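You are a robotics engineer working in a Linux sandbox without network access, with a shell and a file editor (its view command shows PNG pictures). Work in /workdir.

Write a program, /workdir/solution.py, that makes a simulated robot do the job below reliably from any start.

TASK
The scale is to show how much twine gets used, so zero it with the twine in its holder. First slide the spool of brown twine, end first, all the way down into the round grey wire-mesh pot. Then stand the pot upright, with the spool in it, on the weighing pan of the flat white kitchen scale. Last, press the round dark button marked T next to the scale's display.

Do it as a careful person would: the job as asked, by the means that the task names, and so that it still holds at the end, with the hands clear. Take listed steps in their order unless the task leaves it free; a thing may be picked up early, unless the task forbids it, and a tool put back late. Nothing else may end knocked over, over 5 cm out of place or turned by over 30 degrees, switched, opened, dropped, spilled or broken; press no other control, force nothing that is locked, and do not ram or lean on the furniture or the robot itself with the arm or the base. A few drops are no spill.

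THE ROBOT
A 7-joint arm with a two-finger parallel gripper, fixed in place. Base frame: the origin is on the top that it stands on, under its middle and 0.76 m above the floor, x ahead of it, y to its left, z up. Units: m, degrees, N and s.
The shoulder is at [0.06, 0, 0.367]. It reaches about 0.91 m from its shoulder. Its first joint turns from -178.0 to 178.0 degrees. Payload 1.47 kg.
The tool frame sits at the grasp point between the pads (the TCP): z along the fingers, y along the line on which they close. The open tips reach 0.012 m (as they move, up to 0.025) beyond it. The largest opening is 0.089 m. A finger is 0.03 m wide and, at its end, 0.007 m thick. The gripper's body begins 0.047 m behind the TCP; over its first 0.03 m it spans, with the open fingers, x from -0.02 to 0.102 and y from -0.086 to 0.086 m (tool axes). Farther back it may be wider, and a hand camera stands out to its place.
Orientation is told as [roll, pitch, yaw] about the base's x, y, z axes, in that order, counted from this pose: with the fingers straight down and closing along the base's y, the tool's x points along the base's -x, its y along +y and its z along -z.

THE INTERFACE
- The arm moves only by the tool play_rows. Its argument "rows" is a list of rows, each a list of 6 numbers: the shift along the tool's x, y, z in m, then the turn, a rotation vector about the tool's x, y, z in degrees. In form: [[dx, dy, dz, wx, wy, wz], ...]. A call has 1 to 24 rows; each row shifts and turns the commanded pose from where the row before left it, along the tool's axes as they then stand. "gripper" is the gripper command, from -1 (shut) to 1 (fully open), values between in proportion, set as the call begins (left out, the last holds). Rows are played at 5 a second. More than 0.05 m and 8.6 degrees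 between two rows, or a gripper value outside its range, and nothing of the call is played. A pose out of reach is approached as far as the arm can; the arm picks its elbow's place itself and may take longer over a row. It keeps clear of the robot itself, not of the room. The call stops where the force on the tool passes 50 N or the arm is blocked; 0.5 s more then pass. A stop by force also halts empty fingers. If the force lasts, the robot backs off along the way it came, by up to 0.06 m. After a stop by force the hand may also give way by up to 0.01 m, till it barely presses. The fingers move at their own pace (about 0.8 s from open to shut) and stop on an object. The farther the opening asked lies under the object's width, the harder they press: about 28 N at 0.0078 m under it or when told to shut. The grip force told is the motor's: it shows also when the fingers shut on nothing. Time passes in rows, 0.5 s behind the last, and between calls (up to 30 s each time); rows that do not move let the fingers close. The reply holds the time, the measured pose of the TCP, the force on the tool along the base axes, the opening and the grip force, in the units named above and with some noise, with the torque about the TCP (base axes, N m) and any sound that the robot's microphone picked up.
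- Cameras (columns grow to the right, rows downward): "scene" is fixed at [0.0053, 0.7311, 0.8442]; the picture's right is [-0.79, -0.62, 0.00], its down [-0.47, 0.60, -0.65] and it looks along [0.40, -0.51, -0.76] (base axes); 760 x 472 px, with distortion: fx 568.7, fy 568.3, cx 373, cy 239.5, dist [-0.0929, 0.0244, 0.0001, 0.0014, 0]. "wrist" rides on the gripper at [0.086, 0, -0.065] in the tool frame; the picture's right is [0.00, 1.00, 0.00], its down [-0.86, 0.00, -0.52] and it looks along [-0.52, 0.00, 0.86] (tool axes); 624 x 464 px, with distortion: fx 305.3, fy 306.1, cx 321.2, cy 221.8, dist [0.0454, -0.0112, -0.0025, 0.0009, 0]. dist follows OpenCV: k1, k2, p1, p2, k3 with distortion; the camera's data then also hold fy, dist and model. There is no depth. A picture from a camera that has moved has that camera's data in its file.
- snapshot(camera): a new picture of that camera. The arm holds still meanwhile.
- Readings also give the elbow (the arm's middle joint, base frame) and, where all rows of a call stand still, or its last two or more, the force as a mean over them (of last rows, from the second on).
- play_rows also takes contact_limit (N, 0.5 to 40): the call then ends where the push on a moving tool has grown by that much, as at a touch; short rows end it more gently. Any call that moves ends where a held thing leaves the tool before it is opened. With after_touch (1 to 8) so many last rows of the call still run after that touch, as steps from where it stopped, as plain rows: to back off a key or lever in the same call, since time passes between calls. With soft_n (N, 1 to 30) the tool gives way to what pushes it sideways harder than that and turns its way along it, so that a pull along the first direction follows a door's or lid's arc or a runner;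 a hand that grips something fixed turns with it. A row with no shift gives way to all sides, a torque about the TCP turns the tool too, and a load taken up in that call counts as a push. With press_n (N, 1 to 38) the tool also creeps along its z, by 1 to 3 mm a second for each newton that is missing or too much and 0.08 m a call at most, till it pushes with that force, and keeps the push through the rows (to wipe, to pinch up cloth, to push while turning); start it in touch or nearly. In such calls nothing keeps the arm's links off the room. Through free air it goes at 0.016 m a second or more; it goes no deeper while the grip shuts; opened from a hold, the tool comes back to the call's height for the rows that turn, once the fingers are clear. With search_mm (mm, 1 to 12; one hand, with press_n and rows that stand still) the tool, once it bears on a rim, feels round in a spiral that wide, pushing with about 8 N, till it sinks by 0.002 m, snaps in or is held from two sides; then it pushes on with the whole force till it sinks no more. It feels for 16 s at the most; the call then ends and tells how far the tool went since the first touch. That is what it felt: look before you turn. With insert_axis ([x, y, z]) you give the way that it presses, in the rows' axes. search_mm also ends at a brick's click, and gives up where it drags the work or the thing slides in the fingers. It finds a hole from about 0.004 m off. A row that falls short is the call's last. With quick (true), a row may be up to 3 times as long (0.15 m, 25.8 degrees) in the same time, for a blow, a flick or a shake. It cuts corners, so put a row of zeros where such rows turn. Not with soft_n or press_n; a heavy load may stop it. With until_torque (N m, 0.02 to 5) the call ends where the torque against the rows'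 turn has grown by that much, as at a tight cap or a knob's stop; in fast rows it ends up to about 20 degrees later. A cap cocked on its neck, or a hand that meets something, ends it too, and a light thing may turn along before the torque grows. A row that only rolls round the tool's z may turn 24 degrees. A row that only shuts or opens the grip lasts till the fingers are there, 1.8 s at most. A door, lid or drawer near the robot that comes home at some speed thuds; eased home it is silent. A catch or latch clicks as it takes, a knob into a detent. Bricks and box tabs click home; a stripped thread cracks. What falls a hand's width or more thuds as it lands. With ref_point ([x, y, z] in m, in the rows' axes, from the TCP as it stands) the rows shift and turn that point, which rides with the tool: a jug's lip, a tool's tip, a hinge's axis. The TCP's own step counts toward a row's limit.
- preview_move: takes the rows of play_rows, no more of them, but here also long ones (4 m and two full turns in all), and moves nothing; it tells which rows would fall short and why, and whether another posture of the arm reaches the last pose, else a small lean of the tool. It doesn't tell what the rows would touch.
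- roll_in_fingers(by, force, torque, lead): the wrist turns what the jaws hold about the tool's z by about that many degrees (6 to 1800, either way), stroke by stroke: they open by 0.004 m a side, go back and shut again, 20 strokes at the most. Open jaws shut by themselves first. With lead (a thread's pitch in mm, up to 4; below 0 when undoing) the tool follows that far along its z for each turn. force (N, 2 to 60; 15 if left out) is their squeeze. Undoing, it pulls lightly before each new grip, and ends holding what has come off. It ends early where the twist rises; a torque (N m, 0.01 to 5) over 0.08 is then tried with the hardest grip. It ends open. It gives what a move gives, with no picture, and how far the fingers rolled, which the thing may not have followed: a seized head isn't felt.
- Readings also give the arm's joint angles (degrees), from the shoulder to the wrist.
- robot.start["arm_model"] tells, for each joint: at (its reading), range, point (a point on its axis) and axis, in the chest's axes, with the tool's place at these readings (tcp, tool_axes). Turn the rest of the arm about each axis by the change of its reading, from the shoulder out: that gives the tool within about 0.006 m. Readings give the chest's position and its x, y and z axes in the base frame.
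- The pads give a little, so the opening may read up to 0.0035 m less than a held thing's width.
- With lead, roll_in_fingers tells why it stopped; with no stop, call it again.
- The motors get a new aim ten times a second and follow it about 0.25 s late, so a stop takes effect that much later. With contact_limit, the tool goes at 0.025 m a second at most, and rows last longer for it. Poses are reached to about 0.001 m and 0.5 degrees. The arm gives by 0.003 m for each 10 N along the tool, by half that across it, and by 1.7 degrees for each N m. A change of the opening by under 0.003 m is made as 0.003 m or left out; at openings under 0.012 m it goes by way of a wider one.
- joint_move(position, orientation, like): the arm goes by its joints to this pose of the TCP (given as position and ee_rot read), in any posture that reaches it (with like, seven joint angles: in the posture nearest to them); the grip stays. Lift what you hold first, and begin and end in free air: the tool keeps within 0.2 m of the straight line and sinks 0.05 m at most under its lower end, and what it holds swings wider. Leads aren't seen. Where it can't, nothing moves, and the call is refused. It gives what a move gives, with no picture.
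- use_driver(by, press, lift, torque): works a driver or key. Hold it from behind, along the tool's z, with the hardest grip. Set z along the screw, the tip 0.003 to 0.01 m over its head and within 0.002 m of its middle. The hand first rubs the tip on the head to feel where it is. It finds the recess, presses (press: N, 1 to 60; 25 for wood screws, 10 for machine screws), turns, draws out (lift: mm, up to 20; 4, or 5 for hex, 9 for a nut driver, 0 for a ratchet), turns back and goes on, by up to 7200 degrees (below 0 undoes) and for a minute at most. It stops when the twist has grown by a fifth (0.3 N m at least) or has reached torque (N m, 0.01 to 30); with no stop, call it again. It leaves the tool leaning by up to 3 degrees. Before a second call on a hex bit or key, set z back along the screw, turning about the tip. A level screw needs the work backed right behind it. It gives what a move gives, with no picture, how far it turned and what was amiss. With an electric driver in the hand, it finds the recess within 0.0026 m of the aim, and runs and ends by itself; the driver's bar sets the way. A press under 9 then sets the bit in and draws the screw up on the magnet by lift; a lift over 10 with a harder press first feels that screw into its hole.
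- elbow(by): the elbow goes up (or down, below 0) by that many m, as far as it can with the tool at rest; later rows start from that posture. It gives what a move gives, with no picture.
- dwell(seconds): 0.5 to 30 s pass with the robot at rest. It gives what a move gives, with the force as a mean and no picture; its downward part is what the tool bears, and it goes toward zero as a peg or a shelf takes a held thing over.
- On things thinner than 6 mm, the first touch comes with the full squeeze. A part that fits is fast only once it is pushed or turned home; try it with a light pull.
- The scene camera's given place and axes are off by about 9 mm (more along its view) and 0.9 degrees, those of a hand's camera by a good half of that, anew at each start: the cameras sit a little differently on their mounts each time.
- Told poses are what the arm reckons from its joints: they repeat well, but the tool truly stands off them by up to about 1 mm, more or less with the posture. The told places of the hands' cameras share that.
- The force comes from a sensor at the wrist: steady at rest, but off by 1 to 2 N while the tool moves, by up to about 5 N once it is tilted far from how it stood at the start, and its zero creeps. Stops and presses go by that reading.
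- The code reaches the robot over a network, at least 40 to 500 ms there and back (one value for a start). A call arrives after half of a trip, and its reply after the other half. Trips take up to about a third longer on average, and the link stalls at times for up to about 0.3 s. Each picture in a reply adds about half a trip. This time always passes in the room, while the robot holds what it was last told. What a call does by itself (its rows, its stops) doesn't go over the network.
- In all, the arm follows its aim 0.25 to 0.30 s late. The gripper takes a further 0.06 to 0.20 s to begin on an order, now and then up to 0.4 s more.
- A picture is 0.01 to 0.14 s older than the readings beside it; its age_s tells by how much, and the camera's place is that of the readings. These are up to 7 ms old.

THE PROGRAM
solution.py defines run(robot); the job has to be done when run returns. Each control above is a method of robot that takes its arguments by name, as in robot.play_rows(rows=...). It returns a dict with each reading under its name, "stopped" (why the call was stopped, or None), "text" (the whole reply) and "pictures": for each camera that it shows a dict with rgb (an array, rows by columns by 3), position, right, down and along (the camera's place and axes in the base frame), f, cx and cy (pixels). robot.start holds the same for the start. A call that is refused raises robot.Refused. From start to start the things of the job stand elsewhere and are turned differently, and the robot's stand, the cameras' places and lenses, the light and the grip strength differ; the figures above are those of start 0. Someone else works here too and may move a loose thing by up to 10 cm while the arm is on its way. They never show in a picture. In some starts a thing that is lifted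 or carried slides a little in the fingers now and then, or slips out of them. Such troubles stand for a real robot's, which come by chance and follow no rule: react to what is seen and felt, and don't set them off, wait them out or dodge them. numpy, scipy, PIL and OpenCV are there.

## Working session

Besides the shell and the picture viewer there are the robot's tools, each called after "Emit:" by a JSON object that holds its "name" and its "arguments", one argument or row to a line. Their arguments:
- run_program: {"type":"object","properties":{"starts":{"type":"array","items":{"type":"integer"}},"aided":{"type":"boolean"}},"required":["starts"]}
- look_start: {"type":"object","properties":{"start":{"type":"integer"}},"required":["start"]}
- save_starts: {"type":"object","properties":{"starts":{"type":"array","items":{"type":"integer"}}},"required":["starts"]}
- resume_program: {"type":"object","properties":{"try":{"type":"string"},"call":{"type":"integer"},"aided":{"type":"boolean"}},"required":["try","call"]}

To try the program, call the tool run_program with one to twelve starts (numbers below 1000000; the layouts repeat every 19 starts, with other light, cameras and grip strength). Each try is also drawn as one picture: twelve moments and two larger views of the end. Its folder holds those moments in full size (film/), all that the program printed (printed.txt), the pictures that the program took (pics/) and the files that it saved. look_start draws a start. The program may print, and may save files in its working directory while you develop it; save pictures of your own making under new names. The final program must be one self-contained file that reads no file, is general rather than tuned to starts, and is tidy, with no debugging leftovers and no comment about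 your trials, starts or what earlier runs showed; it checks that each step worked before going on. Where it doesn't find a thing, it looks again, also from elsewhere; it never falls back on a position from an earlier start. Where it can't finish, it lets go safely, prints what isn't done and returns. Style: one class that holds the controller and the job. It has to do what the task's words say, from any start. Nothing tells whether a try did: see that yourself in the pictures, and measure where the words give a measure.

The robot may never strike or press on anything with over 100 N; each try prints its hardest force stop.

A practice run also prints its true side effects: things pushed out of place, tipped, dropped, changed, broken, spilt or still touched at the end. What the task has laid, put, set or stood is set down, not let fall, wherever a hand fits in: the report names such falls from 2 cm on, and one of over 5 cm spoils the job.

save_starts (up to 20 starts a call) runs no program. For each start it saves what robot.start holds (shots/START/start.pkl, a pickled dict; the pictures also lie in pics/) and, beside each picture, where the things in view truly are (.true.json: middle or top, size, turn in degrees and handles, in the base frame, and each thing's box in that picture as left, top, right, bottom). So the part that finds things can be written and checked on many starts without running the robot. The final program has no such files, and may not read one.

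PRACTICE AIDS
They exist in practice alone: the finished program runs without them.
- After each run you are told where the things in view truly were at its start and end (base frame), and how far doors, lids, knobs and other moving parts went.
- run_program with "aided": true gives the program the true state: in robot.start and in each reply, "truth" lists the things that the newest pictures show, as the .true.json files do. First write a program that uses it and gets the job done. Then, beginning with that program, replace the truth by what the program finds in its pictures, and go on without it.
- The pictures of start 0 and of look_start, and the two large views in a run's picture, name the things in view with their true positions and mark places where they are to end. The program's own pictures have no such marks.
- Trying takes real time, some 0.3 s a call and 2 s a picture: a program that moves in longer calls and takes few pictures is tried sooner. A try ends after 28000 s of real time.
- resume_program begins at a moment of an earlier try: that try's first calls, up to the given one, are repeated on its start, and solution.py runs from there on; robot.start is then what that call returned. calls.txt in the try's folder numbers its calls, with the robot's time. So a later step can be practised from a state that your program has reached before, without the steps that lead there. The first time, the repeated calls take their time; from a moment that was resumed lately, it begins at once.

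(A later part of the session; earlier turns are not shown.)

```bash
cd /workdir; cat work/shim.py; cat work/build.sh; cat work/o.sh; bash work/o.sh runs/008_start0/out.txt; ls runs/008_start0 runs/008_start0/*/
```

```text
# ---- development shim ----
import pickle as _pickle, time as _time
np.set_printoptions(precision=4, suppress=True, linewidth=200)
def _say(*a): open('out.txt', 'a').write(' '.join(map(str, a)) + '\n')
_NAMES = {'pot': 'pen pot', 'spool': 'cord spool', 'scale': 'kitchen scale tare button'}
class _Spy:
    def __init__(s, robot):
        s.r, s.start, s.Refused, s.log, s.T, s.job, s.n = robot, robot.start, robot.Refused, [], {}, None, 0
        s.T.update({t['name']: t for t in robot.start.get('truth', [])})
    def __getattr__(s, name):
        def call(**k):
            s.n += 1
            r = getattr(s.r, name)(**k)
            if name == 'snapshot':
                s.T.update({t['name']: t for t in r.get('truth', [])})
                import sys; f = sys._getframe(2); tags = []
                while f and len(tags) < 2:
                    if not f.f_code.co_name.startswith('_'): tags.append(f.f_code.co_name)
                    f = f.f_back
                s.log.append(dict(tag='<'.join(tags), cam=k['camera'], pic=r['pictures'][k['camera']], truth={n: s.T[n] for n in s.T if n in _NAMES.values() or 'pan' in n}, mount=s.job.mount.copy(), known=_pickle.loads(_pickle.dumps(s.job.known)), held=_pickle.loads(_pickle.dumps(s.job.held)), state={a: b for a, b in s.job.readings.items() if a not in ('pictures', 'truth')}))
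                _say(f'    #{s.n} pic', len(s.log) - 1, k['camera'], s.log[-1]['tag'])
            elif name == 'preview_move':
                if 'short' in r['text']: _say(f'    #{s.n} preview', r['text'][:110])
            else:
                _say(f'    #{s.n}', name[:5], r['t'], r['position'], r['ee_rot'], 'F', r['force'], 'w', r['width'], r['finger_force'], 'q', [round(q) for q in r['joint angles']], (r['stopped'] or '')[:60], r.get('heard', ''))
            return r
        return call
def _thing(job, kind, t):
    if t is None: return 'None'
    T = job.robot.T.get(_NAMES[kind]); c = t.place[:2] if kind == 'scale' else t.centre
    err = ''
    if T and 'truth' in job.robot.start: err = f"err {np.round((c - np.array(T['centre'])[:len(c)]) * 1e3, 1)} tilt {T.get('tilt', '')}"
    return f'{kind} {np.round(c, 3)} ax {np.round(t.axis, 2)} m {t.match:.2f} {err}'
def _wrap(name, show):
    f = getattr(TwineJob, name)
    def _g(self, *a, **k):
        t = _time.process_time(); r = f(self, *a, **k)
        _say(name, show(self, a, r), f'({_time.process_time() - t:.0f}s)'); return r
    setattr(TwineJob, name, _g)
_wrap('locate', lambda j, a, r: _thing(j, a[0], j.known[a[0]]))
_wrap('look_again', lambda j, a, r: _thing(j, a[0], r))
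_wrap('find_pot_past_spool', lambda j, a, r: _thing(j, 'pot', r))
_wrap('calibrate', lambda j, a, r: (np.round(j.mount[:3] * 1e3, 1), np.round(np.degrees(j.mount[3:]), 2), _thing(j, 'pot', j.known['pot'])))
_wrap('fit_spool_freely', lambda j, a, r: _thing(j, 'spool', r) + f' off {np.round((r.centre - a[1]) * 1e3, 1)}')
_wrap('measure_held_spool', lambda j, a, r: _thing(j, 'spool', j.thing(j.pose()[0] + j.pose()[1] @ j.held.centre, j.pose()[1] @ j.held.axis)))
_wrap('plan_pick', lambda j, a, r: (a[0], None if r[0] is None else ('lean', round(float(np.degrees(np.arctan2(r[1].axis[0], -r[1].axis[2])))), 'spins', round(j.spin(*r[0][2])), round(j.spin(*r[0][-1])))))
_wrap('still_there', lambda j, a, r: (r, round(float(j.pot_match(a[1], j.known['pot'].centre, j.known['pot'].axis) if a[0] == 'pot' else j.spool_quality(a[1], j.known['spool'].centre, j.known['spool'].axis)), 2)))
for _n in ('pick', 'carry', 'slide_in', 'set_down', 'set_aside', 'note_slip', 'press_button', 'display_shows_zero', 'spool_is_seated', 'mouth_is_ahead'):
    _wrap(_n, lambda j, a, r: r)
def run(robot):
    spy = _Spy(robot); job = TwineJob(spy); spy.job = job
    try:
        if '_prelude' in globals(): _prelude(job)
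        job.run()
    finally: _pickle.dump(spy.log, open('log.pkl', 'wb'))
cd /workdir; cp work/job.py solution.py; if [ "$1" = dev ]; then cat work/shim.py $2 >> solution.py; fi; python3 -c "import ast;ast.parse(open('solution.py').read())"
sed -e "s/\['joints allow a turn about the tool's z of[^]]*\]\"*[, ]*//; s/\[\"joints allow[^]]*\]\"[, ]*//; s/None \[*\]//; s/'size': [^]]*], //g; s/, 'box': [^]]*]//g; s/the force on the tool changed by as much.*/CONTACT/; s/, /,/g" $1 | cut -c1-${2:-215}
    #1 play_ 3.3 [0.4618,0.0276,0.3299] [0.0,-0.1,0.0] F [0.2,-0.2,-0.2] w 0.0888 0.0 q [78,-33,-63,128,-31,71,-150]  
    #2 joint 7.2 [0.4588,0.0272,0.3295] [0.1,0.1,-176.3] F [0.3,-0.2,0.1] w 0.0888 0.2 q [5,-13,-1,131,0,63,0]  
    #3 play_ 10.9 [0.3635,0.4933,0.2421] [0.2,0.0,-121.4] F [0.2,-0.4,0.3] w 0.0888 0.0 q [39,27,24,97,-13,58,8]  
    #4 play_ 11.8 [0.3641,0.4938,0.2392] [-0.4,0.3,-121.9] F [0.1,-0.2,0.2] w 0.0888 0.1 q [38,28,24,97,-12,57,8]  
    #5 pic 0 wrist locate<calibrate
locate pot [0.375 0.482 0.049] ax [0. 0. 1.] m 0.89 err [-4.2  3.   0. ] tilt 0 (1s)
    #6 play_ 16.5 [0.3736,0.4296,0.2395] [-0.2,-5.3,161.8] F [0.3,-0.1,0.6] w 0.0888 0.1 q [40,19,13,108,1,55,70]  
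    #7 pic 1 wrist calibrate<work
    #8 play_ 22.4 [0.3285,0.4592,0.2394] [-0.3,-4.6,-54.2] F [0.0,-0.1,-0.3] w 0.0888 0.0 q [31,22,34,107,-19,58,-52]  
    #9 play_ 23.3 [0.3272,0.4607,0.2393] [-0.3,-4.7,-48.3] F [0.0,0.1,0.1] w 0.0888 0.1 q [31,22,34,107,-20,58,-58]  
    #10 pic 2 wrist calibrate<work
calibrate (array([4.6,0.7,4.9]),array([-0.02, 0.1 ,-0.01]),'pot [0.378 0.478 0.049] ax [0. 0. 1.] m 0.89 err [-1.  -0.7  0. ] tilt 0') (3s)
    #11 play_ 30.0 [0.5448,0.5307,0.2383] [-0.4,9.7,-132.7] F [0.1,0.1,-0.5] w 0.0888 0.0 q [40,50,14,62,-12,60,5]  
    #12 play_ 30.9 [0.5451,0.5307,0.2399] [-0.2,10.2,-132.6] F [0.1,-0.1,-0.6] w 0.0888 0.0 q [39,49,14,63,-12,59,6]  
    #13 pic 3 wrist locate<work
locate scale [0.646 0.523] ax [0. 0. 1.] m 0.70 err [-0.6 -1.9] tilt  (1s)
    #14 play_ 33.5 [0.3783,0.4779,0.2398] [0.3,0.4,-123.4] F [0.3,-0.2,0.3] w 0.0888 0.2 q [40,26,19,99,-10,56,6]  
    #15 pic 4 wrist locate<work
locate pot [0.378 0.478 0.049] ax [0. 0. 1.] m 0.88 err [-0.8 -1.1  0. ] tilt 0 (1s)
fit_spool_freely spool [ 0.705  0.667 -2.211] ax [0. 0. 1.] m 0.00 err [  492.6   445.6 -2266.7] tilt 0 off [  326.3   188.7 -2270.7] (0s)
spool_is_seated False (0s)
    #16 play_ 37.0 [0.2017,0.2345,0.2386] [0.0,0.3,-121.0] F [0.1,-0.3,-0.2] w 0.0888 0.0 q [41,-35,18,162,13,52,-11]  
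    #17 play_ 37.9 [0.2012,0.2353,0.2396] [0.0,0.2,-120.5] F [0.2,-0.3,0.0] w 0.0888 0.0 q [42,-35,18,162,13,52,-11]  
    #18 pic 5 wrist locate<fill_pot
locate spool [0.211 0.218 0.056] ax [0. 0. 1.] m 0.95 err [-0.9 -3.3  0. ] tilt 0 (1s)
plan_pick ('spool',('lean',-5,'spins',5,0)) (0s)
    #20 play_ 40.4 [0.2142,0.2216,0.24] [0.0,-5.2,-119.7] F [-0.1,-0.4,0.1] w 0.0888 0.1 q [39,-31,17,158,10,57,-13]  
    #21 play_ 41.9 [0.2131,0.222,0.1762] [0.1,-5.3,-119.7] F [0.2,-0.7,0.1] w 0.0888 0.1 q [38,-20,20,163,9,42,-12]  
    #22 pic 6 wrist look_again<pick
look_again spool [0.21  0.218 0.056] ax [0. 0. 1.] m 0.91 err [-2.  -3.3  0. ] tilt 0 (0s)
    #23 play_ 43.2 [0.2117,0.2222,0.1767] [0.1,-5.2,-119.7] F [0.1,-0.4,0.1] w 0.0888 0.0 q [38,-21,20,163,10,42,-11]  
    #24 play_ 46.8 [0.2106,0.2194,0.1068] [0.1,-5.2,-119.7] F [0.1,-0.3,0.4] w 0.0888 0.0 q [34,-4,22,166,2,23,-6]  
    #25 pic 7 wrist pick<fill_pot
still_there (True,0.88) (0s)
    #26 play_ 48.8 [0.2107,0.2193,0.1071] [0.1,-5.2,-119.7] F [0.4,-0.5,1.1] w 0.0647 28.0 q [34,-4,22,166,2,23,-6]  
    #27 play_ 50.2 [0.2106,0.2189,0.1416] [0.1,-5.2,-119.7] F [0.3,-0.8,-1.1] w 0.0647 27.8 q [37,-13,21,165,8,32,-10]  
pick True (1s)
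    #28 play_ 53.3 [0.3196,0.3872,0.1408] [0.2,-5.1,-121.7] F [0.0,-0.4,-1.3] w 0.0647 27.7 q [37,21,20,124,-11,42,6]  
    #29 play_ 54.2 [0.32,0.385,0.1425] [0.3,-5.1,-122.6] F [0.0,-0.5,-1.4] w 0.0647 28.0 q [36,21,20,124,-11,42,7]  
    #30 play_ 55.8 [0.3198,0.3855,0.2195] [0.2,-5.1,-122.6] F [-0.1,-0.2,-1.5] w 0.0647 28.1 q [35,12,22,122,-6,53,3]  
    #31 play_ 57.7 [0.3793,0.4781,0.2188] [-0.2,-5.2,-123.6] F [0.1,-0.4,-1.1] w 0.0647 27.7 q [40,32,20,93,-11,63,7]  
    #32 play_ 58.6 [0.3792,0.4776,0.2189] [-0.2,-5.1,-123.6] F [0.2,-0.3,-1.1] w 0.0647 27.7 q [40,32,20,93,-11,63,7]  
carry True (0s)
    #33 pic 8 wrist slide_in<fill_pot
measure_held_spool spool [0.379 0.478 0.169] ax [0.02 0.02 1.  ] m 0.00 err [-0.8 -1.   1. ] tilt 0 (0s)
find_pot_past_spool pot [0.378 0.477 0.049] ax [0. 0. 1.] m 0.77 err [-1.2 -2.   0. ] tilt 0 (0s)
    #34 play_ 60.1 [0.3773,0.4747,0.2184] [-0.2,-3.5,-123.6] F [0.1,-0.1,-1.0] w 0.0647 27.9 q [39,30,20,96,-11,60,7]  
    #35 play_ 65.2 [0.3769,0.4746,0.1194] [-0.2,-3.6,-123.6] F [0.2,-0.2,-0.9] w 0.0647 28.1 q [41,39,18,99,-15,48,9] stopped in row 22: CONTACT
    #36 play_ 67.0 [0.377,0.4747,0.1194] [-0.2,-3.6,-123.6] F [0.4,0.0,0.2] w 0.0888 0.0 q [41,39,18,99,-15,48,9]  
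    #37 play_ 68.9 [0.3787,0.4774,0.1891] [-0.3,-3.6,-123.6] F [-0.2,-0.3,0.7] w 0.0888 0.0 q [40,33,20,97,-12,56,8]  
slide_in True (0s)
    #38 play_ 70.0 [0.3786,0.4775,0.2396] [-0.3,-3.5,-123.6] F [0.1,-0.3,-0.1] w 0.0888 0.0 q [39,29,21,94,-11,63,7]  
    #39 play_ 70.9 [0.3777,0.4778,0.2404] [0.2,0.1,-123.6] F [0.1,-0.2,0.3] w 0.0888 0.0 q [39,26,21,99,-11,57,7]  
    #40 pic 9 wrist locate<work
locate pot [0.378 0.478 0.049] ax [0. 0. 1.] m 0.84 err [-1.4 -2.4  0. ] tilt 0 (1s)
fit_spool_freely spool [0.374 0.47  0.054] ax [0. 0. 1.] m 0.87 err [-5.6 -7.7 -6. ] tilt 0 off [-3.2 -7.3 -6. ] (0s)
spool_is_seated True (0s)
plan_pick ('pot',('lean',10,'spins',4,0)) (0s)
    #42 play_ 73.6 [0.3733,0.4695,0.2393] [0.2,9.9,-120.1] F [0.3,0.2,-0.3] w 0.0888 0.0 q [35,18,22,113,-10,40,3]  
    #43 play_ 75.3 [0.3737,0.4705,0.1547] [0.2,9.9,-120.1] F [0.3,-0.1,-0.4] w 0.0888 0.0 q [38,28,18,115,-16,29,7]  
    #44 pic 10 wrist look_again<pick
look_again pot [0.378 0.478 0.049] ax [0. 0. 1.] m 0.85 err [-1.4 -1.8  0. ] tilt 0 (0s)
    #45 play_ 76.6 [0.3729,0.4713,0.1551] [0.2,9.9,-120.1] F [0.3,0.0,-0.5] w 0.0888 0.1 q [38,28,18,115,-16,29,7]  
    #46 play_ 80.2 [0.378,0.4784,0.0855] [0.2,9.9,-120.1] F [0.2,0.4,0.1] w 0.0888 0.1 q [42,38,14,112,-20,22,10]  
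    #47 pic 11 wrist pick<move_pot_to_pan
still_there (np.True_,0.53) (0s)
    #48 play_ 82.2 [0.3777,0.4783,0.0853] [0.2,9.9,-120.1] F [1.0,0.1,0.1] w 0.0776 27.6 q [42,38,14,112,-20,22,10]  
    #49 play_ 83.5 [0.3771,0.4779,0.1198] [0.2,9.8,-120.1] F [0.2,-0.2,-2.5] w 0.0776 27.9 q [40,33,16,113,-18,26,9]  
pick True (1s)
    #50 play_ 84.4 [0.3781,0.4788,0.1192] [0.2,9.9,-120.1] F [-0.1,0.2,-2.6] w 0.0776 28.2 q [40,33,16,113,-18,26,9]  
    #51 play_ 85.9 [0.3768,0.4782,0.1977] [0.2,9.9,-120.1] F [0.1,0.1,-3.0] w 0.0776 27.6 q [37,24,20,113,-13,36,5]  
    #52 play_ 88.5 [0.5336,0.557,0.1977] [-0.2,10.2,-130.4] F [0.2,0.2,-2.9] w 0.0776 27.7 q [42,55,14,60,-14,56,6]  
    #53 play_ 90.0 [0.5338,0.5575,0.1214] [-0.1,10.4,-130.4] F [0.0,0.0,-2.7] w 0.0776 27.7 q [42,61,13,61,-15,49,7]  
carry True (0s)
    #54 pic 12 wrist move_pot_to_pan<work
    #55 play_ 92.7 [0.5349,0.5582,0.1035] [-0.1,10.3,-130.4] F [0.2,0.1,-1.9] w 0.0776 28.0 q [42,64,13,60,-15,48,7] stopped in row 6: CONTACT
    #56 play_ 94.2 [0.5344,0.5582,0.1035] [-0.1,10.3,-130.4] F [0.1,0.2,-0.2] w 0.0888 0.2 q [42,64,13,60,-15,48,7]  
    #57 play_ 96.1 [0.5284,0.5516,0.172] [-0.1,10.2,-130.4] F [0.1,0.1,-0.6] w 0.0888 0.1 q [41,55,14,65,-14,52,6]  
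set_down True (0s)
    #58 play_ 97.2 [0.527,0.5513,0.2402] [-0.1,10.5,-130.4] F [-0.2,-0.1,-0.5] w 0.0888 0.1 q [41,50,14,62,-13,59,6]  
    #59 play_ 98.1 [0.53,0.5519,0.2395] [-0.1,10.5,-130.4] F [0.1,0.1,-0.2] w 0.0888 0.0 q [41,51,14,61,-13,60,6]  
    #60 play_ 99.1 [0.516,0.5365,0.2389] [-0.1,10.0,-130.4] F [-0.3,0.1,-0.8] w 0.0888 0.1 q [40,45,15,70,-13,56,6]  
    #61 pic 13 wrist locate<work
locate pot [0.535 0.559 0.067] ax [0. 0. 1.] m 0.91 err [-0.8 -1.4  0. ] tilt 0 (1s)
fit_spool_freely spool [0.534 0.557 0.077] ax [0. 0. 1.] m 0.96 err [-1.9 -1.3 -1.3] tilt 0 off [-1.1 -1.9 -1.3] (0s)
spool_is_seated True (0s)
    #62 play_ 101.1 [0.5596,0.5158,0.2392] [0.0,10.0,-134.1] F [0.1,0.1,-0.2] w 0.0888 0.0 q [38,49,14,63,-12,59,6]  
    #63 pic 14 wrist locate<zero_scale
locate scale [0.646 0.523] ax [0. 0. 1.] m 0.68 err [-1.  -2.3] tilt  (1s)
    #65 play_ 104.3 [0.5596,0.5155,0.2393] [0.1,10.0,-134.1] F [0.2,0.2,-0.2] w 0.0 22.5 q [38,49,14,64,-12,59,6]  
    #66 play_ 107.6 [0.6243,0.4559,0.2808] [-0.1,35.0,-108.6] F [-0.2,0.6,-0.6] w 0.0 22.7 q [8,41,36,87,-1,29,-40]  
    #67 play_ 110.1 [0.6369,0.4943,0.1545] [0.0,35.1,-108.6] F [0.0,0.8,-0.2] w 0.0 22.7 q [16,59,30,78,-4,21,-41]  
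    #68 play_ 111.8 [0.6371,0.4929,0.1501] [-0.1,35.0,-108.2] F [0.0,0.8,-0.7] w 0.0 22.5 q [16,59,30,78,-4,21,-41]  
    #69 play_ 116.3 [0.6454,0.5203,0.0621] [-0.1,35.0,-108.1] F [0.0,0.6,-0.7] w 0.0 23.5 q [22,75,28,62,-6,20,-43]  
    #70 play_ 121.5 [0.6455,0.5194,0.0544] [-0.1,35.0,-108.2] F [-0.1,0.9,-0.5] w 0.0 22.9 q [22,76,28,61,-6,20,-43]  click
    #71 play_ 123.6 [0.6358,0.495,0.1529] [0.5,34.8,-107.9] F [0.0,0.4,-1.2] w 0.0 23.4 q [17,59,30,78,-5,21,-41]  
    #72 play_ 125.2 [0.6223,0.4572,0.2803] [0.5,34.8,-107.9] F [0.3,0.7,-0.6] w 0.0 23.1 q [8,41,36,88,-1,29,-40]  
    #73 play_ 126.2 [0.625,0.4562,0.2806] [0.0,35.1,-108.2] F [0.3,0.9,-0.4] w 0.0 22.5 q [7,41,36,87,-1,30,-41]  
    #74 play_ 128.3 [0.6251,0.4561,0.2804] [0.0,35.1,-108.2] F [0.3,0.9,-0.5] w 0.0888 0.1 q [8,41,36,87,-1,30,-41]  
press_button True (0s)
    #75 play_ 130.8 [0.5612,0.515,0.2413] [-0.1,9.9,-134.5] F [0.1,0.3,-0.5] w 0.0888 0.1 q [38,49,13,63,-12,60,6]  
    #76 play_ 131.7 [0.5591,0.5154,0.24] [-0.1,9.9,-133.8] F [-0.1,0.1,-0.2] w 0.0888 0.1 q [38,49,14,63,-12,59,5]  
    #77 pic 15 wrist locate<zero_scale
locate scale [0.646 0.523] ax [0. 0. 1.] m 0.69 err [-0.6 -1.9] tilt  (0s)
display_shows_zero True (0s)
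    #78 play_ 133.5 [0.5144,0.5343,0.2394] [0.0,10.2,-130.2] F [0.2,-0.2,-0.5] w 0.0888 0.0 q [40,44,15,71,-12,55,6]  
    #79 pic 16 wrist locate<zero_scale
locate pot [0.535 0.559 0.067] ax [0. 0. 1.] m 0.91 err [-1.2 -1.5  0. ] tilt 0 (1s)
fit_spool_freely spool [0.534 0.557 0.077] ax [0. 0. 1.] m 0.96 err [-2.2 -1.  -1.1] tilt 0 off [-1.  -1.6 -1.1] (0s)
spool_is_seated True (0s)
runs/008_start0:
calls.txt
film
film.png
log.pkl
out.txt
pics
printed.txt
solution.py

runs/008_start0/film/:
00_0s.png
01_16s.png
02_30s.png
03_42s.png
04_54s.png
05_65s.png
06_71s.png
07_82s.png
08_94s.png
09_108s.png
10_124s.png
11_134s.png

runs/008_start0/pics/:
000_scene.json
000_scene.png
000_wrist.json
000_wrist.png
006_wrist.json
006_wrist.png
009_wrist.json
009_wrist.png
013_wrist.json
013_wrist.png
017_wrist.json
017_wrist.png
019_wrist.json
019_wrist.png
023_wrist.json
023_wrist.png
027_wrist.json
027_wrist.png
031_wrist.json
031_wrist.png
041_wrist.json
041_wrist.png
051_wrist.json
051_wrist.png
055_wrist.json
055_wrist.png
059_wrist.json
059_wrist.png
068_wrist.json
068_wrist.png
076_wrist.json
076_wrist.png
079_wrist.json
079_wrist.png
097_wrist.json
097_wrist.png
099_wrist.json
099_wrist.png
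```

```bash
cd /workdir; sed -n 318,560p work/job.py
```

```text
    def carry(self, target, height):
        """Brings the held thing upright to this height over target, low over the table if it can."""
        kind = self.held.kind
        strain, poses = self.plan_place(kind, self.held, target)
        if strain == np.inf:
            return False
        end = self.upright_pose(self.held, self.at(target, height), self.spin(*poses[1]))
        position, axes = self.pose()
        if (axes @ self.held.axis)[2] < 0.9:
            lift = max(end[0][2], 0.17) - min(position[2], end[0][2])
            way = [(position + lift * UP, axes), (self.at(end[0], position[2] + lift), end[1]), end]
        else:
            way = self.low_way((position, axes), end)
        return all(self.move(pose, speed=0.1, around=True) and self.held for pose in way)

    def low_way(self, start, end):
        """Waypoints that keep the present height for as long as nothing is in the way."""
        kind = self.held.kind
        high = max(start[0][2], end[0][2])
        turning = start
        for pose in self.path(start, (self.at(end[0], start[0][2]), end[1]), 0.01, around=True):
            centre = pose[0] + pose[1] @ self.held.centre
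            column = centre + np.outer([-1, 0, 1], UP) * HALF_HEIGHT[kind]
            if self.gaps(column, ['scale']).min() < RADIUS[kind] + 0.03 or self.strain(pose, 0.07) == np.inf:
                high = max(high, start[0][2] - centre[2] + HALF_HEIGHT[kind] + 0.112)
                return [turning, (self.at(turning[0], high), turning[1]), (self.at(end[0], high), end[1]), end]
            turning = pose
        return [end]

    def set_down(self, target):
        """Lowers the held thing until it is borne, then lets go."""
        position, axes = self.pose()
        down = self.upright_pose(self.held, target - 0.008 * UP, self.spin(position, axes))
        kind, held = self.held.kind, self.held
        if self.feel((self.at(position, down[0][2]), axes), 3) and self.held:
            position, axes = self.pose()
            self.release()
            self.known[kind] = self.thing(position + axes @ held.centre, UP)
            return True
        return False

    def set_aside(self):
        kind = self.held.kind
        for spot in self.free_spots(kind)[:3]:
            if not self.held or self.carry(spot, HALF_HEIGHT[kind] + CARRY_HEIGHT) and self.set_down(spot):
                return
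        if self.held:
            raise RuntimeError(f'there is no room to set the {kind} down')

    def free_spots(self, kind):
        """Clear places at an easy distance, between places where things have stood on the table."""
        ignore = ['pot', 'spool'] if kind == 'pot' and self.spool_in_pot() else [kind]
        here = self.known[kind].centre if kind in self.known else self.pose()[0]
        spots = [self.at(a + share * (b - a), HALF_HEIGHT[kind]) for i, a in enumerate(self.footings)
                 for b in self.footings[:i] for share in np.linspace(0, 1, 11)]
        spots = [spot for spot in spots if self.gaps(self.at(spot, 0.01)[None], ignore)[0] > RADIUS[kind] + 0.035]
        spots.sort(key=lambda spot: abs(self.distance_out(spot) - 0.45) + 0.5 * np.linalg.norm(spot - here))
        chosen = []
        for spot in spots:
            if all(np.linalg.norm(spot - other) > 0.05 for other in chosen):
                chosen.append(spot)
        return chosen[:4]

    def release(self):
        self.held = None
        self.back_off()

    def back_off(self):
        """Opens and draws the fingers off whatever is between them."""
        self.grip(FULL_OPENING)
        position, axes = self.pose()
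        if position[2] < TRAVEL_HEIGHT - 0.02:
            self.move((position - 0.045 * axes[:, 2] + 0.025 * UP, axes), speed=0.06)
        return False

    def spool_in_pot(self):
        return 'spool' not in self.known or self.known['spool'].in_pot

    # ------------------------------------------------------------------ reach and room

    def strain(self, pose, opening, ignore=()):
        """How awkward a pose is; infinite where it is out of reach or the hand has no room."""
        position, axes = pose
        outward = self.turn('z', self.bearing(position))[:, 0] + 0.5 * UP
        aside = self.unit(outward - (outward @ axes[:, 2]) * axes[:, 2])
        stretch = np.linalg.norm(position - WRIST_BEHIND * axes[:, 2] - WRIST_ASIDE * aside - self.shoulder)
        spin = self.spin(position, axes)
        if not WRIST_RANGE[0] < stretch < WRIST_RANGE[1] or abs(spin) > 150:
            return np.inf
        balls = self.hand_balls(opening)
        centres = position + balls[:, :3] @ axes.T
        room = (np.minimum(self.gaps(centres, ignore), centres[:, 2] + 0.005) - balls[:, 3]).min()
        if room < 0.004:
            return np.inf
        tilt = np.degrees(np.arccos(np.clip(-axes[2, 2], -1, 1)))
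        return ((spin / 70) ** 2 + (tilt / 35) ** 2 + 4 * self.ramp(room, 0.025, 0.004) ** 2
                + 2 * self.ramp(stretch, WRIST_RANGE[1] - 0.025, WRIST_RANGE[1]) ** 2
                + 2 * self.ramp(stretch, WRIST_RANGE[0] + 0.03, WRIST_RANGE[0]) ** 2)

    def hand_balls(self, opening):
        """The hand as balls, [x, y, z, radius] in the tool's frame."""
        tip, half = self.tip(opening), opening / 2
        finger = [(x, half + 0.0035, tip - 0.004, 0.005) for x in (-0.011, 0.011)]
        finger += [(x, half + 0.007, tip - 0.03, 0.009) for x in (-0.008, 0.008)]
        finger += [(0, 0.033 + 0.8 * half, tip - 0.062, 0.017)]
        return np.vstack([finger, np.array(finger) * [1, -1, 1, 1], HAND_BALLS])

    def gaps(self, points, ignore=()):
        """Distance of each point to the nearest of the robot's stand and the known things."""
        def outside(excess):
            return np.linalg.norm(np.maximum(excess, 0), axis=1)

        gaps = [outside(np.abs(points - PLATE_AT) - PLATE_HALF)]
        gaps += [np.hypot(points[:, 0] - x, points[:, 1] - y) - radius for x, y, radius in COLUMNS]
        for kind, thing in self.known.items():
            if kind in ignore:
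                continue
            if kind == 'scale':
                gaps.append(outside(np.abs(self.from_scale(points)) - [*SCALE_HALF, SCALE_TOP]))
            else:
                along = (points - thing.centre) @ thing.axis
                across = np.linalg.norm(points - thing.centre - along[:, None] * thing.axis, axis=1)
                gaps.append(outside(np.c_[across - RADIUS[kind], np.abs(along) - HALF_HEIGHT[kind]]))
        return np.min(gaps, axis=0)

    def first_in_reach(self, options):
        """Of (strain, waypoints, extra) options, the least strained that the arm can follow."""
        for strain, way, extra in sorted(options, key=lambda option: option[0])[:25]:
            if strain == np.inf:
                break
            poses = [self.commanded]
            for pose in way:
                poses += self.path(poses[-1], pose, 0.2, around=True, turn=45)
            rows = self.rows(poses[1:])
            if len(rows) <= 24 and 'would fall short' not in self.robot.preview_move(rows=rows)['text']:
                return way, extra
        return None, None

    # ------------------------------------------------------------------ moving

    def pose(self):
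        axes = Rotation.from_euler('xyz', self.readings['ee_rot'], degrees=True).as_matrix() @ FINGERS_DOWN
        return np.array(self.readings['position'], float), axes

    def attitude(self, point, lean, spin=0):
        """Tool axes with the camera facing away from the shoulder, turned by spin, fingers leaning out."""
        return self.turn('z', self.bearing(point) + spin) @ self.turn('y', -lean) @ np.diag([1.0, -1.0, -1.0])

    def bearing(self, point):
        return np.degrees(np.arctan2(point[1] - self.shoulder[1], point[0] - self.shoulder[0]))

    def distance_out(self, point):
        return np.hypot(point[0] - self.shoulder[0], point[1] - self.shoulder[1])

    def spin(self, position, axes):
        return (np.degrees(np.arctan2(axes[0, 1], -axes[1, 1])) - self.bearing(position) + 180) % 360 - 180

    def path(self, start, end, step, around=False, turn=6.0):
        """Poses from start to end: straight, or around the robot's own column."""
        swing = self.bearing(end[0]) - self.bearing(start[0])
        heading = swing + self.spin(*end) - self.spin(*start)
        rest = Rotation.from_matrix(start[1].T @ self.turn('z', -heading) @ end[1]).as_rotvec()
        swing *= around
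        first, last = start[0] - self.shoulder, self.turn('z', -swing) @ (end[0] - self.shoulder)
        length = np.hypot(np.linalg.norm(last - first),
                          np.radians(swing) * max(self.distance_out(start[0]), self.distance_out(end[0])))
        count = int(max(1, np.ceil(length / step), np.ceil((abs(heading) + np.degrees(np.linalg.norm(rest))) / turn)))
        return [(self.shoulder + self.turn('z', share * swing) @ (first + share * (last - first)),
                 self.turn('z', share * heading) @ start[1] @ Rotation.from_rotvec(share * rest).as_matrix())
                for share in np.arange(1, count + 1) / count]

    def rows(self, poses):
        rows = []
        for (here, axes), (there, next_axes) in zip([self.commanded] + poses, poses):
            turn = Rotation.from_matrix(axes.T @ next_axes).as_rotvec(degrees=True)
            rows.append([*((there - here) @ axes), *turn])
        return rows

    def play(self, rows, **options):
        """Plays rows; tells whether they all ran.  A thing that has slipped out is given up."""
        rows = [[float(value) for value in row] for row in rows]
        for first in range(0, len(rows), 24):
            self.readings = self.robot.play_rows(rows=rows[first:first + 24], **options)
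            lost = self.held and ('left the tool' in self.readings['text']
                                  or self.readings['width'] < 2 * RADIUS[self.held.kind] - 0.009)
            if lost or self.readings['stopped']:
                self.commanded = self.pose()
                if lost:
                    self.note_slip()
                return False
        return True

    def note_slip(self):
        position, axes = self.pose()
        kind = self.held.kind
        self.known[kind] = self.thing(self.at(position + axes @ self.held.centre, HALF_HEIGHT[kind]), UP)
        self.release()
        self.robot.dwell(seconds=1.5)

    def move(self, pose, speed=0.2, around=False):
        """Goes to a pose through free air; tells whether the tool got there."""
        for _ in range(2):
            if not self.play(self.rows(self.path(self.commanded, pose, speed / 5, around))):
                return False
            position, axes = self.pose()
            miss = np.linalg.norm(position - pose[0]), Rotation.from_matrix(axes.T @ pose[1]).magnitude()
            if miss[0] < 0.0016 and miss[1] < np.radians(0.9):
                self.commanded = pose
                return True
            self.commanded = position, axes
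        return miss[0] < 0.004 and miss[1] < np.radians(2)

    def feel(self, pose, force):
        """Creeps straight to a pose; tells whether something stopped the tool on the way."""
        if not self.play(self.rows(self.path(self.commanded, pose, 0.005, turn=1.0)), contact_limit=force):
            return True
        arrived = np.linalg.norm(self.pose()[0] - pose[0]) < 0.004
        self.commanded = pose if arrived else self.pose()
        return not arrived

    def travel(self, pose):
        """Goes to a pose by way of a height that clears the things on the table."""
        position, axes = self.commanded
        if position[2] < TRAVEL_HEIGHT - 0.015:
            self.move((self.at(position, TRAVEL_HEIGHT), axes))
        high = self.at(pose[0], max(pose[0][2], TRAVEL_HEIGHT)), pose[1]
        if not self.move(high, around=True) and not self.readings['stopped']:
            self.unfold()
            self.move(high, around=True)
        return self.move(pose) if pose[0][2] < TRAVEL_HEIGHT else np.linalg.norm(self.pose()[0] - pose[0]) < 0.004

    def unfold(self):
        """Rises and takes the plain posture: elbow up, camera facing away from the shoulder."""
        position, axes = self.pose()
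        self.move((self.at(position, 0.33), axes))
        bearing = float(np.clip(self.bearing(position), -110, 110))
        home = self.at(self.shoulder + 0.40 * self.turn('z', bearing)[:, 0], 0.33)
        orientation = Rotation.from_matrix(self.attitude(home, 0) @ FINGERS_DOWN).as_euler('xyz', degrees=True)
        self.readings = self.robot.joint_move(position=home.tolist(), orientation=orientation.tolist(),
                                              like=[bearing, 0, 0, 120, 0, 60, 0])
        self.commanded = self.pose()

    def grip(self, opening):
```

```bash
cd /workdir; sed -n 560,780p work/job.py
```

```text
    def grip(self, opening):
        if opening < FULL_OPENING or self.readings['width'] < FULL_OPENING - 0.001:
            self.play([[0] * 6] * 3, gripper=2 * opening / FULL_OPENING - 1)

    def hover(self, point, spin=0, aside=0.0):
        """Goes where the hand's camera has a good view of a point on the table."""
        options = []
        for lean in range(-30, 56, 5):
            axes = self.attitude(point, lean, spin)
            position = self.at(point, 0.06) - 0.18 * axes[:, 2] + aside * axes[:, 1]
            pose = self.at(position, max(position[2], TRAVEL_HEIGHT)), axes
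            options.append((self.strain(pose, FULL_OPENING), pose))
        strain, pose = min(options, key=lambda option: option[0])
        return strain < np.inf and self.travel(pose)

    # ------------------------------------------------------------------ looking

    def look(self, camera='wrist'):
        shot = self.robot.snapshot(camera=camera)['pictures'][camera]
        return self.digest(shot, self.mount, blur=2.0) if camera == 'wrist' else self.digest(shot)

    def locate(self, kind):
        """Finds a thing and measures it from above; returns the view in which it was measured."""
        for guess in self.guesses(kind):
            for _ in range(3):
                self.hover(guess.centre)
                view = self.look()
                found = self.sightings(kind, view, GOOD_MATCH[kind])
                if not found:
                    break
                thing = min(found, key=lambda one: 0.5 * np.linalg.norm(one.centre - guess.centre) - one.match)
                if np.linalg.norm((thing.centre - guess.centre)[:2]) < 0.05:
                    self.known[kind] = thing
                    if thing.axis[2] > 0.99 and all(np.linalg.norm(thing.centre - p) > 0.05 for p in self.footings):
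                        self.footings.append(thing.centre)
                    return view
                guess = thing
        raise RuntimeError(f'the {kind} is nowhere to be seen')

    def guesses(self, kind):
        """Where to look: where it last was, then what the fixed camera and a look round suggest."""
        last = self.known.get(kind)
        if last:
            yield last
        yield from self.sightings(kind, self.look('scene'), GOOD_MATCH[kind] - 0.1)[:2]
        bearing = self.bearing(last.centre if last else self.pose()[0])
        for angle in sorted(range(-120, 121, 40), key=lambda angle: abs(angle - bearing)):
            point = self.at(self.shoulder + 0.40 * self.turn('z', angle)[:, 0], 0.38)
            if self.travel((point, self.attitude(point, 38))):
                for camera in ('wrist', 'scene'):
                    yield from self.sightings(kind, self.look(camera), GOOD_MATCH[kind] - 0.05)[:1]

    def look_again(self, kind):
        """The thing as seen from here, or None if it is not about where it was."""
        thing = self.known[kind]
        view = self.look()
        if kind == 'pot':
            now = self.fit_pot(view, thing.centre, thing.axis)
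        elif thing.in_pot:
            now = self.fit_spool_freely(view, thing.centre, thing.axis)
        else:
            now = self.fit_spool(view, thing.centre, thing.axis)
        now.axis = now.axis * np.sign(now.axis @ thing.axis)
        return now if now.match > GOOD_MATCH[kind] - 0.15 else None

    def still_there(self, kind, view):
        thing = self.known[kind]
        if kind == 'pot':
            return self.pot_match(view, thing.centre, thing.axis) > 0.25
        return self.spool_quality(view, thing.centre, thing.axis) > 0.55

    def calibrate(self):
        """Works out how the hand's camera really sits, from views of the pot from three sides."""
        for _ in range(4):
            self.mount = np.zeros(6)
            views = [self.locate('pot')]
            pot = self.known['pot']
            for spin, aside in ((-75, 0.05), (75, -0.05)):
                if self.hover(pot.centre, spin, aside) or self.hover(pot.centre, spin / 2):
                    views.append(self.look())
            found = [(view, self.sightings('pot', view, GOOD_MATCH['pot'] - 0.1)) for view in views]
            seen = [(view, (pots[0].ranged - view.origin) @ view.axes) for view, pots in found if pots]

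            def misfit(x):
                errors = [x[:3] / [0.005, 0.005, 0.010], x[3:6] / np.radians(0.4)]
                for view, point in seen:
                    expected = (np.array([*x[6:], pot.centre[2]]) - view.origin) @ view.axes
                    error = Rotation.from_rotvec(x[3:6]).apply(point) + x[:3] - expected
                    ray = self.unit(point)
                    errors += [(error - (error @ ray) * ray) / 0.0007, [error @ ray / 0.002]]
                return np.concatenate(errors)

            fit = least_squares(misfit, [0] * 6 + [*pot.centre[:2]])
            if len(seen) == 3 and np.abs(fit.fun).max() < 4:
                self.mount = fit.x[:6]
                pot.centre[:2] = fit.x[6:]
                return
        raise RuntimeError('the views of the pot do not agree')

    def sightings(self, kind, view, least=0.4):
        """The things of a kind that a picture seems to show, the likeliest first."""
        found = {'pot': self.find_pots, 'spool': self.find_spools, 'scale': self.find_scales}[kind](view)
        return sorted((one for one in found if one.match > least), key=lambda one: -one.match)

    # ------------------------------------------------------------------ seeing the pot

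    def pot_rings(self, axis, count):
        """Points on the rim and on the foot ring, from the centre, with tangents and outward normals."""
        angles = np.arange(2 * count) * 2 * np.pi / count
        outward = np.c_[np.cos(angles), np.sin(angles)] @ self.frame(axis)[:, :2].T
        points = POT_RING_RADIUS * outward + np.outer(np.repeat(POT_RING_HEIGHTS, count), axis)
        return np.float32(points), np.float32(np.cross(axis, outward)), outward

    def pot_match(self, view, centres, axis, count=60):
        """How much of the pot's two rings shows as edges, leaving out what twine hides."""
        points, tangents, _ = self.pot_rings(axis, count)
        support, free = self.edge_support(view, view.wide_edges, np.float32(centres)[..., None, :] + points, tangents)
        return (support * free).sum(axis=-1) / np.maximum(free.sum(axis=-1), 1.3 * count)

    def find_pots(self, view):
        found = self.search_pot(view, [UP], HALF_HEIGHT['pot'], 0.003)
        if max((pot.match for pot in found), default=0) < GOOD_MATCH['pot']:
            level = [self.turn('z', yaw)[:, 0] for yaw in range(0, 180, 12)]
            found += self.search_pot(view, level, RADIUS['pot'], 0.005)
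        return found

    def search_pot(self, view, axes, height, step):
        grid, shown = self.table_grid(view, height, step)
        if not shown.any():
            return []
        parts = np.array_split(grid[shown], shown.sum() // 4000 + 1)
        scores = np.zeros((len(axes), *shown.shape))
        for score, axis in zip(scores, axes):
            score[shown] = np.concatenate([self.pot_match(view, part, axis, 20) for part in parts])
        return [self.fit_pot(view, grid[i].astype(float), axes[scores[:, i[0], i[1]].argmax()])
                for i in self.peaks(scores.max(axis=0), 4, 9)]

    def fit_pot(self, view, centre, axis):
        """Fits the rings roughly in any pose, then finely, and rests the pot on what is under it."""
        frame = self.frame(axis)
        shifts = np.c_[np.eye(3)[:, :2], self.unit(centre - view.origin)]

        def placed(x):
            return centre + shifts @ x[:3], self.unit(frame @ [x[3], x[4], 1])

        def score(x):
            return self.pot_match(view, *placed(x)) - (x[2] / 0.12) ** 2 - (x[3] ** 2 + x[4] ** 2)

        x, match = self.climb(score, [0.002, 0.002, 0.005, 0.03, 0.03])
        centre, axis = placed(x)
        if axis[2] > np.cos(np.radians(7)):
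            centre, axis = centre + POT_RING_HEIGHTS[0] * (axis - UP), UP
        elif abs(axis[2]) < 0.2:
            axis = self.unit(axis * [1, 1, 0])
        ranged = self.fit_ring_edges(view, centre, axis) if match > 0.4 else centre
        height = HALF_HEIGHT['pot'] * abs(axis[2]) + RADIUS['pot'] * np.hypot(*axis[:2])
        if 'scale' in self.known and np.all(np.abs(self.from_scale(ranged)[:2]) < SCALE_HALF):
            height += SCALE_TOP
        ray = ranged + POT_RING_HEIGHTS[0] * axis[2] * axis - view.origin
        pot = self.thing(ranged + ray * (height - ranged[2]) / ray[2], axis, match)
        pot.ranged = ranged
        return pot

    def fit_ring_edges(self, view, centre, axis):
        """The centre at which both edges of each ring show best."""
        count = 60
        points, tangents, outward = self.pot_rings(axis, count)
        ray = centre + POT_RING_HEIGHTS[0] * axis[2] * axis - view.origin
        across = self.unit(np.cross(tangents, centre + points - view.origin))
        half = (POT_RING_HALF_WIDTH * np.abs((across * outward).sum(axis=1))
                + np.repeat(POT_RING_HALF_HEIGHTS, count) * np.abs(across @ axis))
        edges = np.float32([points + side * half[:, None] * across for side in (1, -1)])
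        weights = np.repeat([1.0, 0.5 if axis[2] > 0.7 else 1.0], count)
        for step, reach in ((0.0007, 5), (0.0002, 4)):
            lattice = np.mgrid[(slice(-reach, reach + 1),) * 3].reshape(3, -1).T * step
            centres = centre + lattice @ [[1, 0, 0], [0, 1, 0], ray / 0.06]
            support, _ = self.edge_support(view, view.fine_edges, np.float32(centres)[:, None, None] + edges, tangents)
            centre = centres[np.argmax(np.sqrt(np.maximum(support, 0).prod(axis=1)) @ weights)]
        return centre

    def find_pot_past_spool(self, view):
        """The pot as seen past the held spool or, failing that, roughly by the fixed camera."""
        position, axes = self.pose()
        outline = self.spool_outline(view, position + axes @ self.held.centre, axes @ self.held.axis)
        hidden = cv2.fillConvexPoly(np.zeros(view.shade.shape, np.uint8), np.int32(outline), 1)
        hidden = cv2.dilate(hidden, np.ones((7, 7), np.uint8)) > 0
        view.wide_edges[hidden] = view.fine_edges[hidden] = 0
        pot = self.fit_pot(view, self.known['pot'].centre, UP)
        if pot.match > GOOD_MATCH['pot'] - 0.12:
            return pot
        found = self.sightings('pot', view, GOOD_MATCH['pot'] - 0.05)
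        return found[0] if found else None

    def mouth_is_ahead(self, pot):
        """Whether a lying pot's axis points to its mouth: of its two ends, the floor looks plain."""
        roughness = []
        for end in (1, -1):
            middle = pot.centre + end * HALF_HEIGHT['pot'] * pot.axis
            self.hover(middle + end * 0.10 * pot.axis - 0.06 * self.turn('z', self.bearing(middle))[:, 0])
            view = self.look()
            lattice = np.mgrid[-1:1:30j, -1:1:30j].reshape(2, -1).T
            disc = middle + 0.028 * lattice[np.hypot(*lattice.T) < 1] @ self.frame(pot.axis)[:, :2].T
            pixels = self.project(view, disc)
            grain = np.abs(view.shade - cv2.GaussianBlur(view.shade, (0, 0), 2))
            roughness.append(np.median(self.sample(grain, pixels)) + 0.1 * self.sample(view.brown, pixels).mean())
        return roughness[0] > roughness[1]

    # ------------------------------------------------------------------ seeing the spool

    def spool_outline(self, view, centre, axis):
        angles = np.arange(32) * np.pi / 16
        ring = np.c_[np.cos(angles), np.sin(angles)] @ self.frame(axis)[:, :2].T
        points = [centre + radius * ring + end * height * axis for radius, height in SPOOL_PROFILE for end in (1, -1)]
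        return cv2.convexHull(self.project(view, np.concatenate(points)))[:, 0]

    @staticmethod
    def silhouette(view, outline, margin=0):
        """A soft mask of a convex outline, and the part of the picture that the mask covers."""
        size = np.array(view.shade.shape[::-1])
        low = np.clip(np.floor(outline.min(axis=0)) - margin - 1, 0, size - 1).astype(int)
        high = np.clip(np.ceil(outline.max(axis=0)) + margin + 2, low + 1, size).astype(int)
```

```bash
cd /workdir; python3 work/sheet.py 3 0.8 runs/008_start0/pics/0{31,41,68,76,79,97}_wrist.png; cat work/sheet.py; cat work/data.py
```

```text
import sys,cv2,numpy as np
def sheet(files,out,cols=3,scale=0.8):
    ims=[cv2.imread(f) if isinstance(f,str) else f for f in files]
    h=max(i.shape[0] for i in ims); w=max(i.shape[1] for i in ims)
    ims=[cv2.copyMakeBorder(i,0,h-i.shape[0],0,w-i.shape[1],0) for i in ims]
    while len(ims)%cols: ims.append(np.zeros_like(ims[0]))
    m=np.vstack([np.hstack(ims[k:k+cols]) for k in range(0,len(ims),cols)])
    cv2.imwrite(out,cv2.resize(m,None,fx=scale,fy=scale,interpolation=cv2.INTER_AREA if scale<1 else cv2.INTER_CUBIC))
if __name__=='__main__': sheet(sys.argv[3:],'/workdir/work/c.png',int(sys.argv[1]),float(sys.argv[2]))
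import pickle,glob,json,numpy as np,re
def scenes(rng=range(57)):
    for i in rng:
        s=pickle.load(open(f'/workdir/shots/{i}/start.pkl','rb'))
        T={t['name']:t for t in json.load(open(f'/workdir/shots/{i}/pics/000_scene.true.json'))['things']}
        yield dict(id=f's{i}',pic=s['pictures']['scene'],truth=T,cam='scene',tag='',state=s)
def wrists(pat='*',cam='wrist'):
    for f in sorted(glob.glob(f'/workdir/runs/{pat}/log.pkl')):
        for k,e in enumerate(pickle.load(open(f,'rb'))):
            if e['cam']==cam:
                e['id']=f.split('/')[-2].replace('_start','_')+f':{k}'; yield e
```

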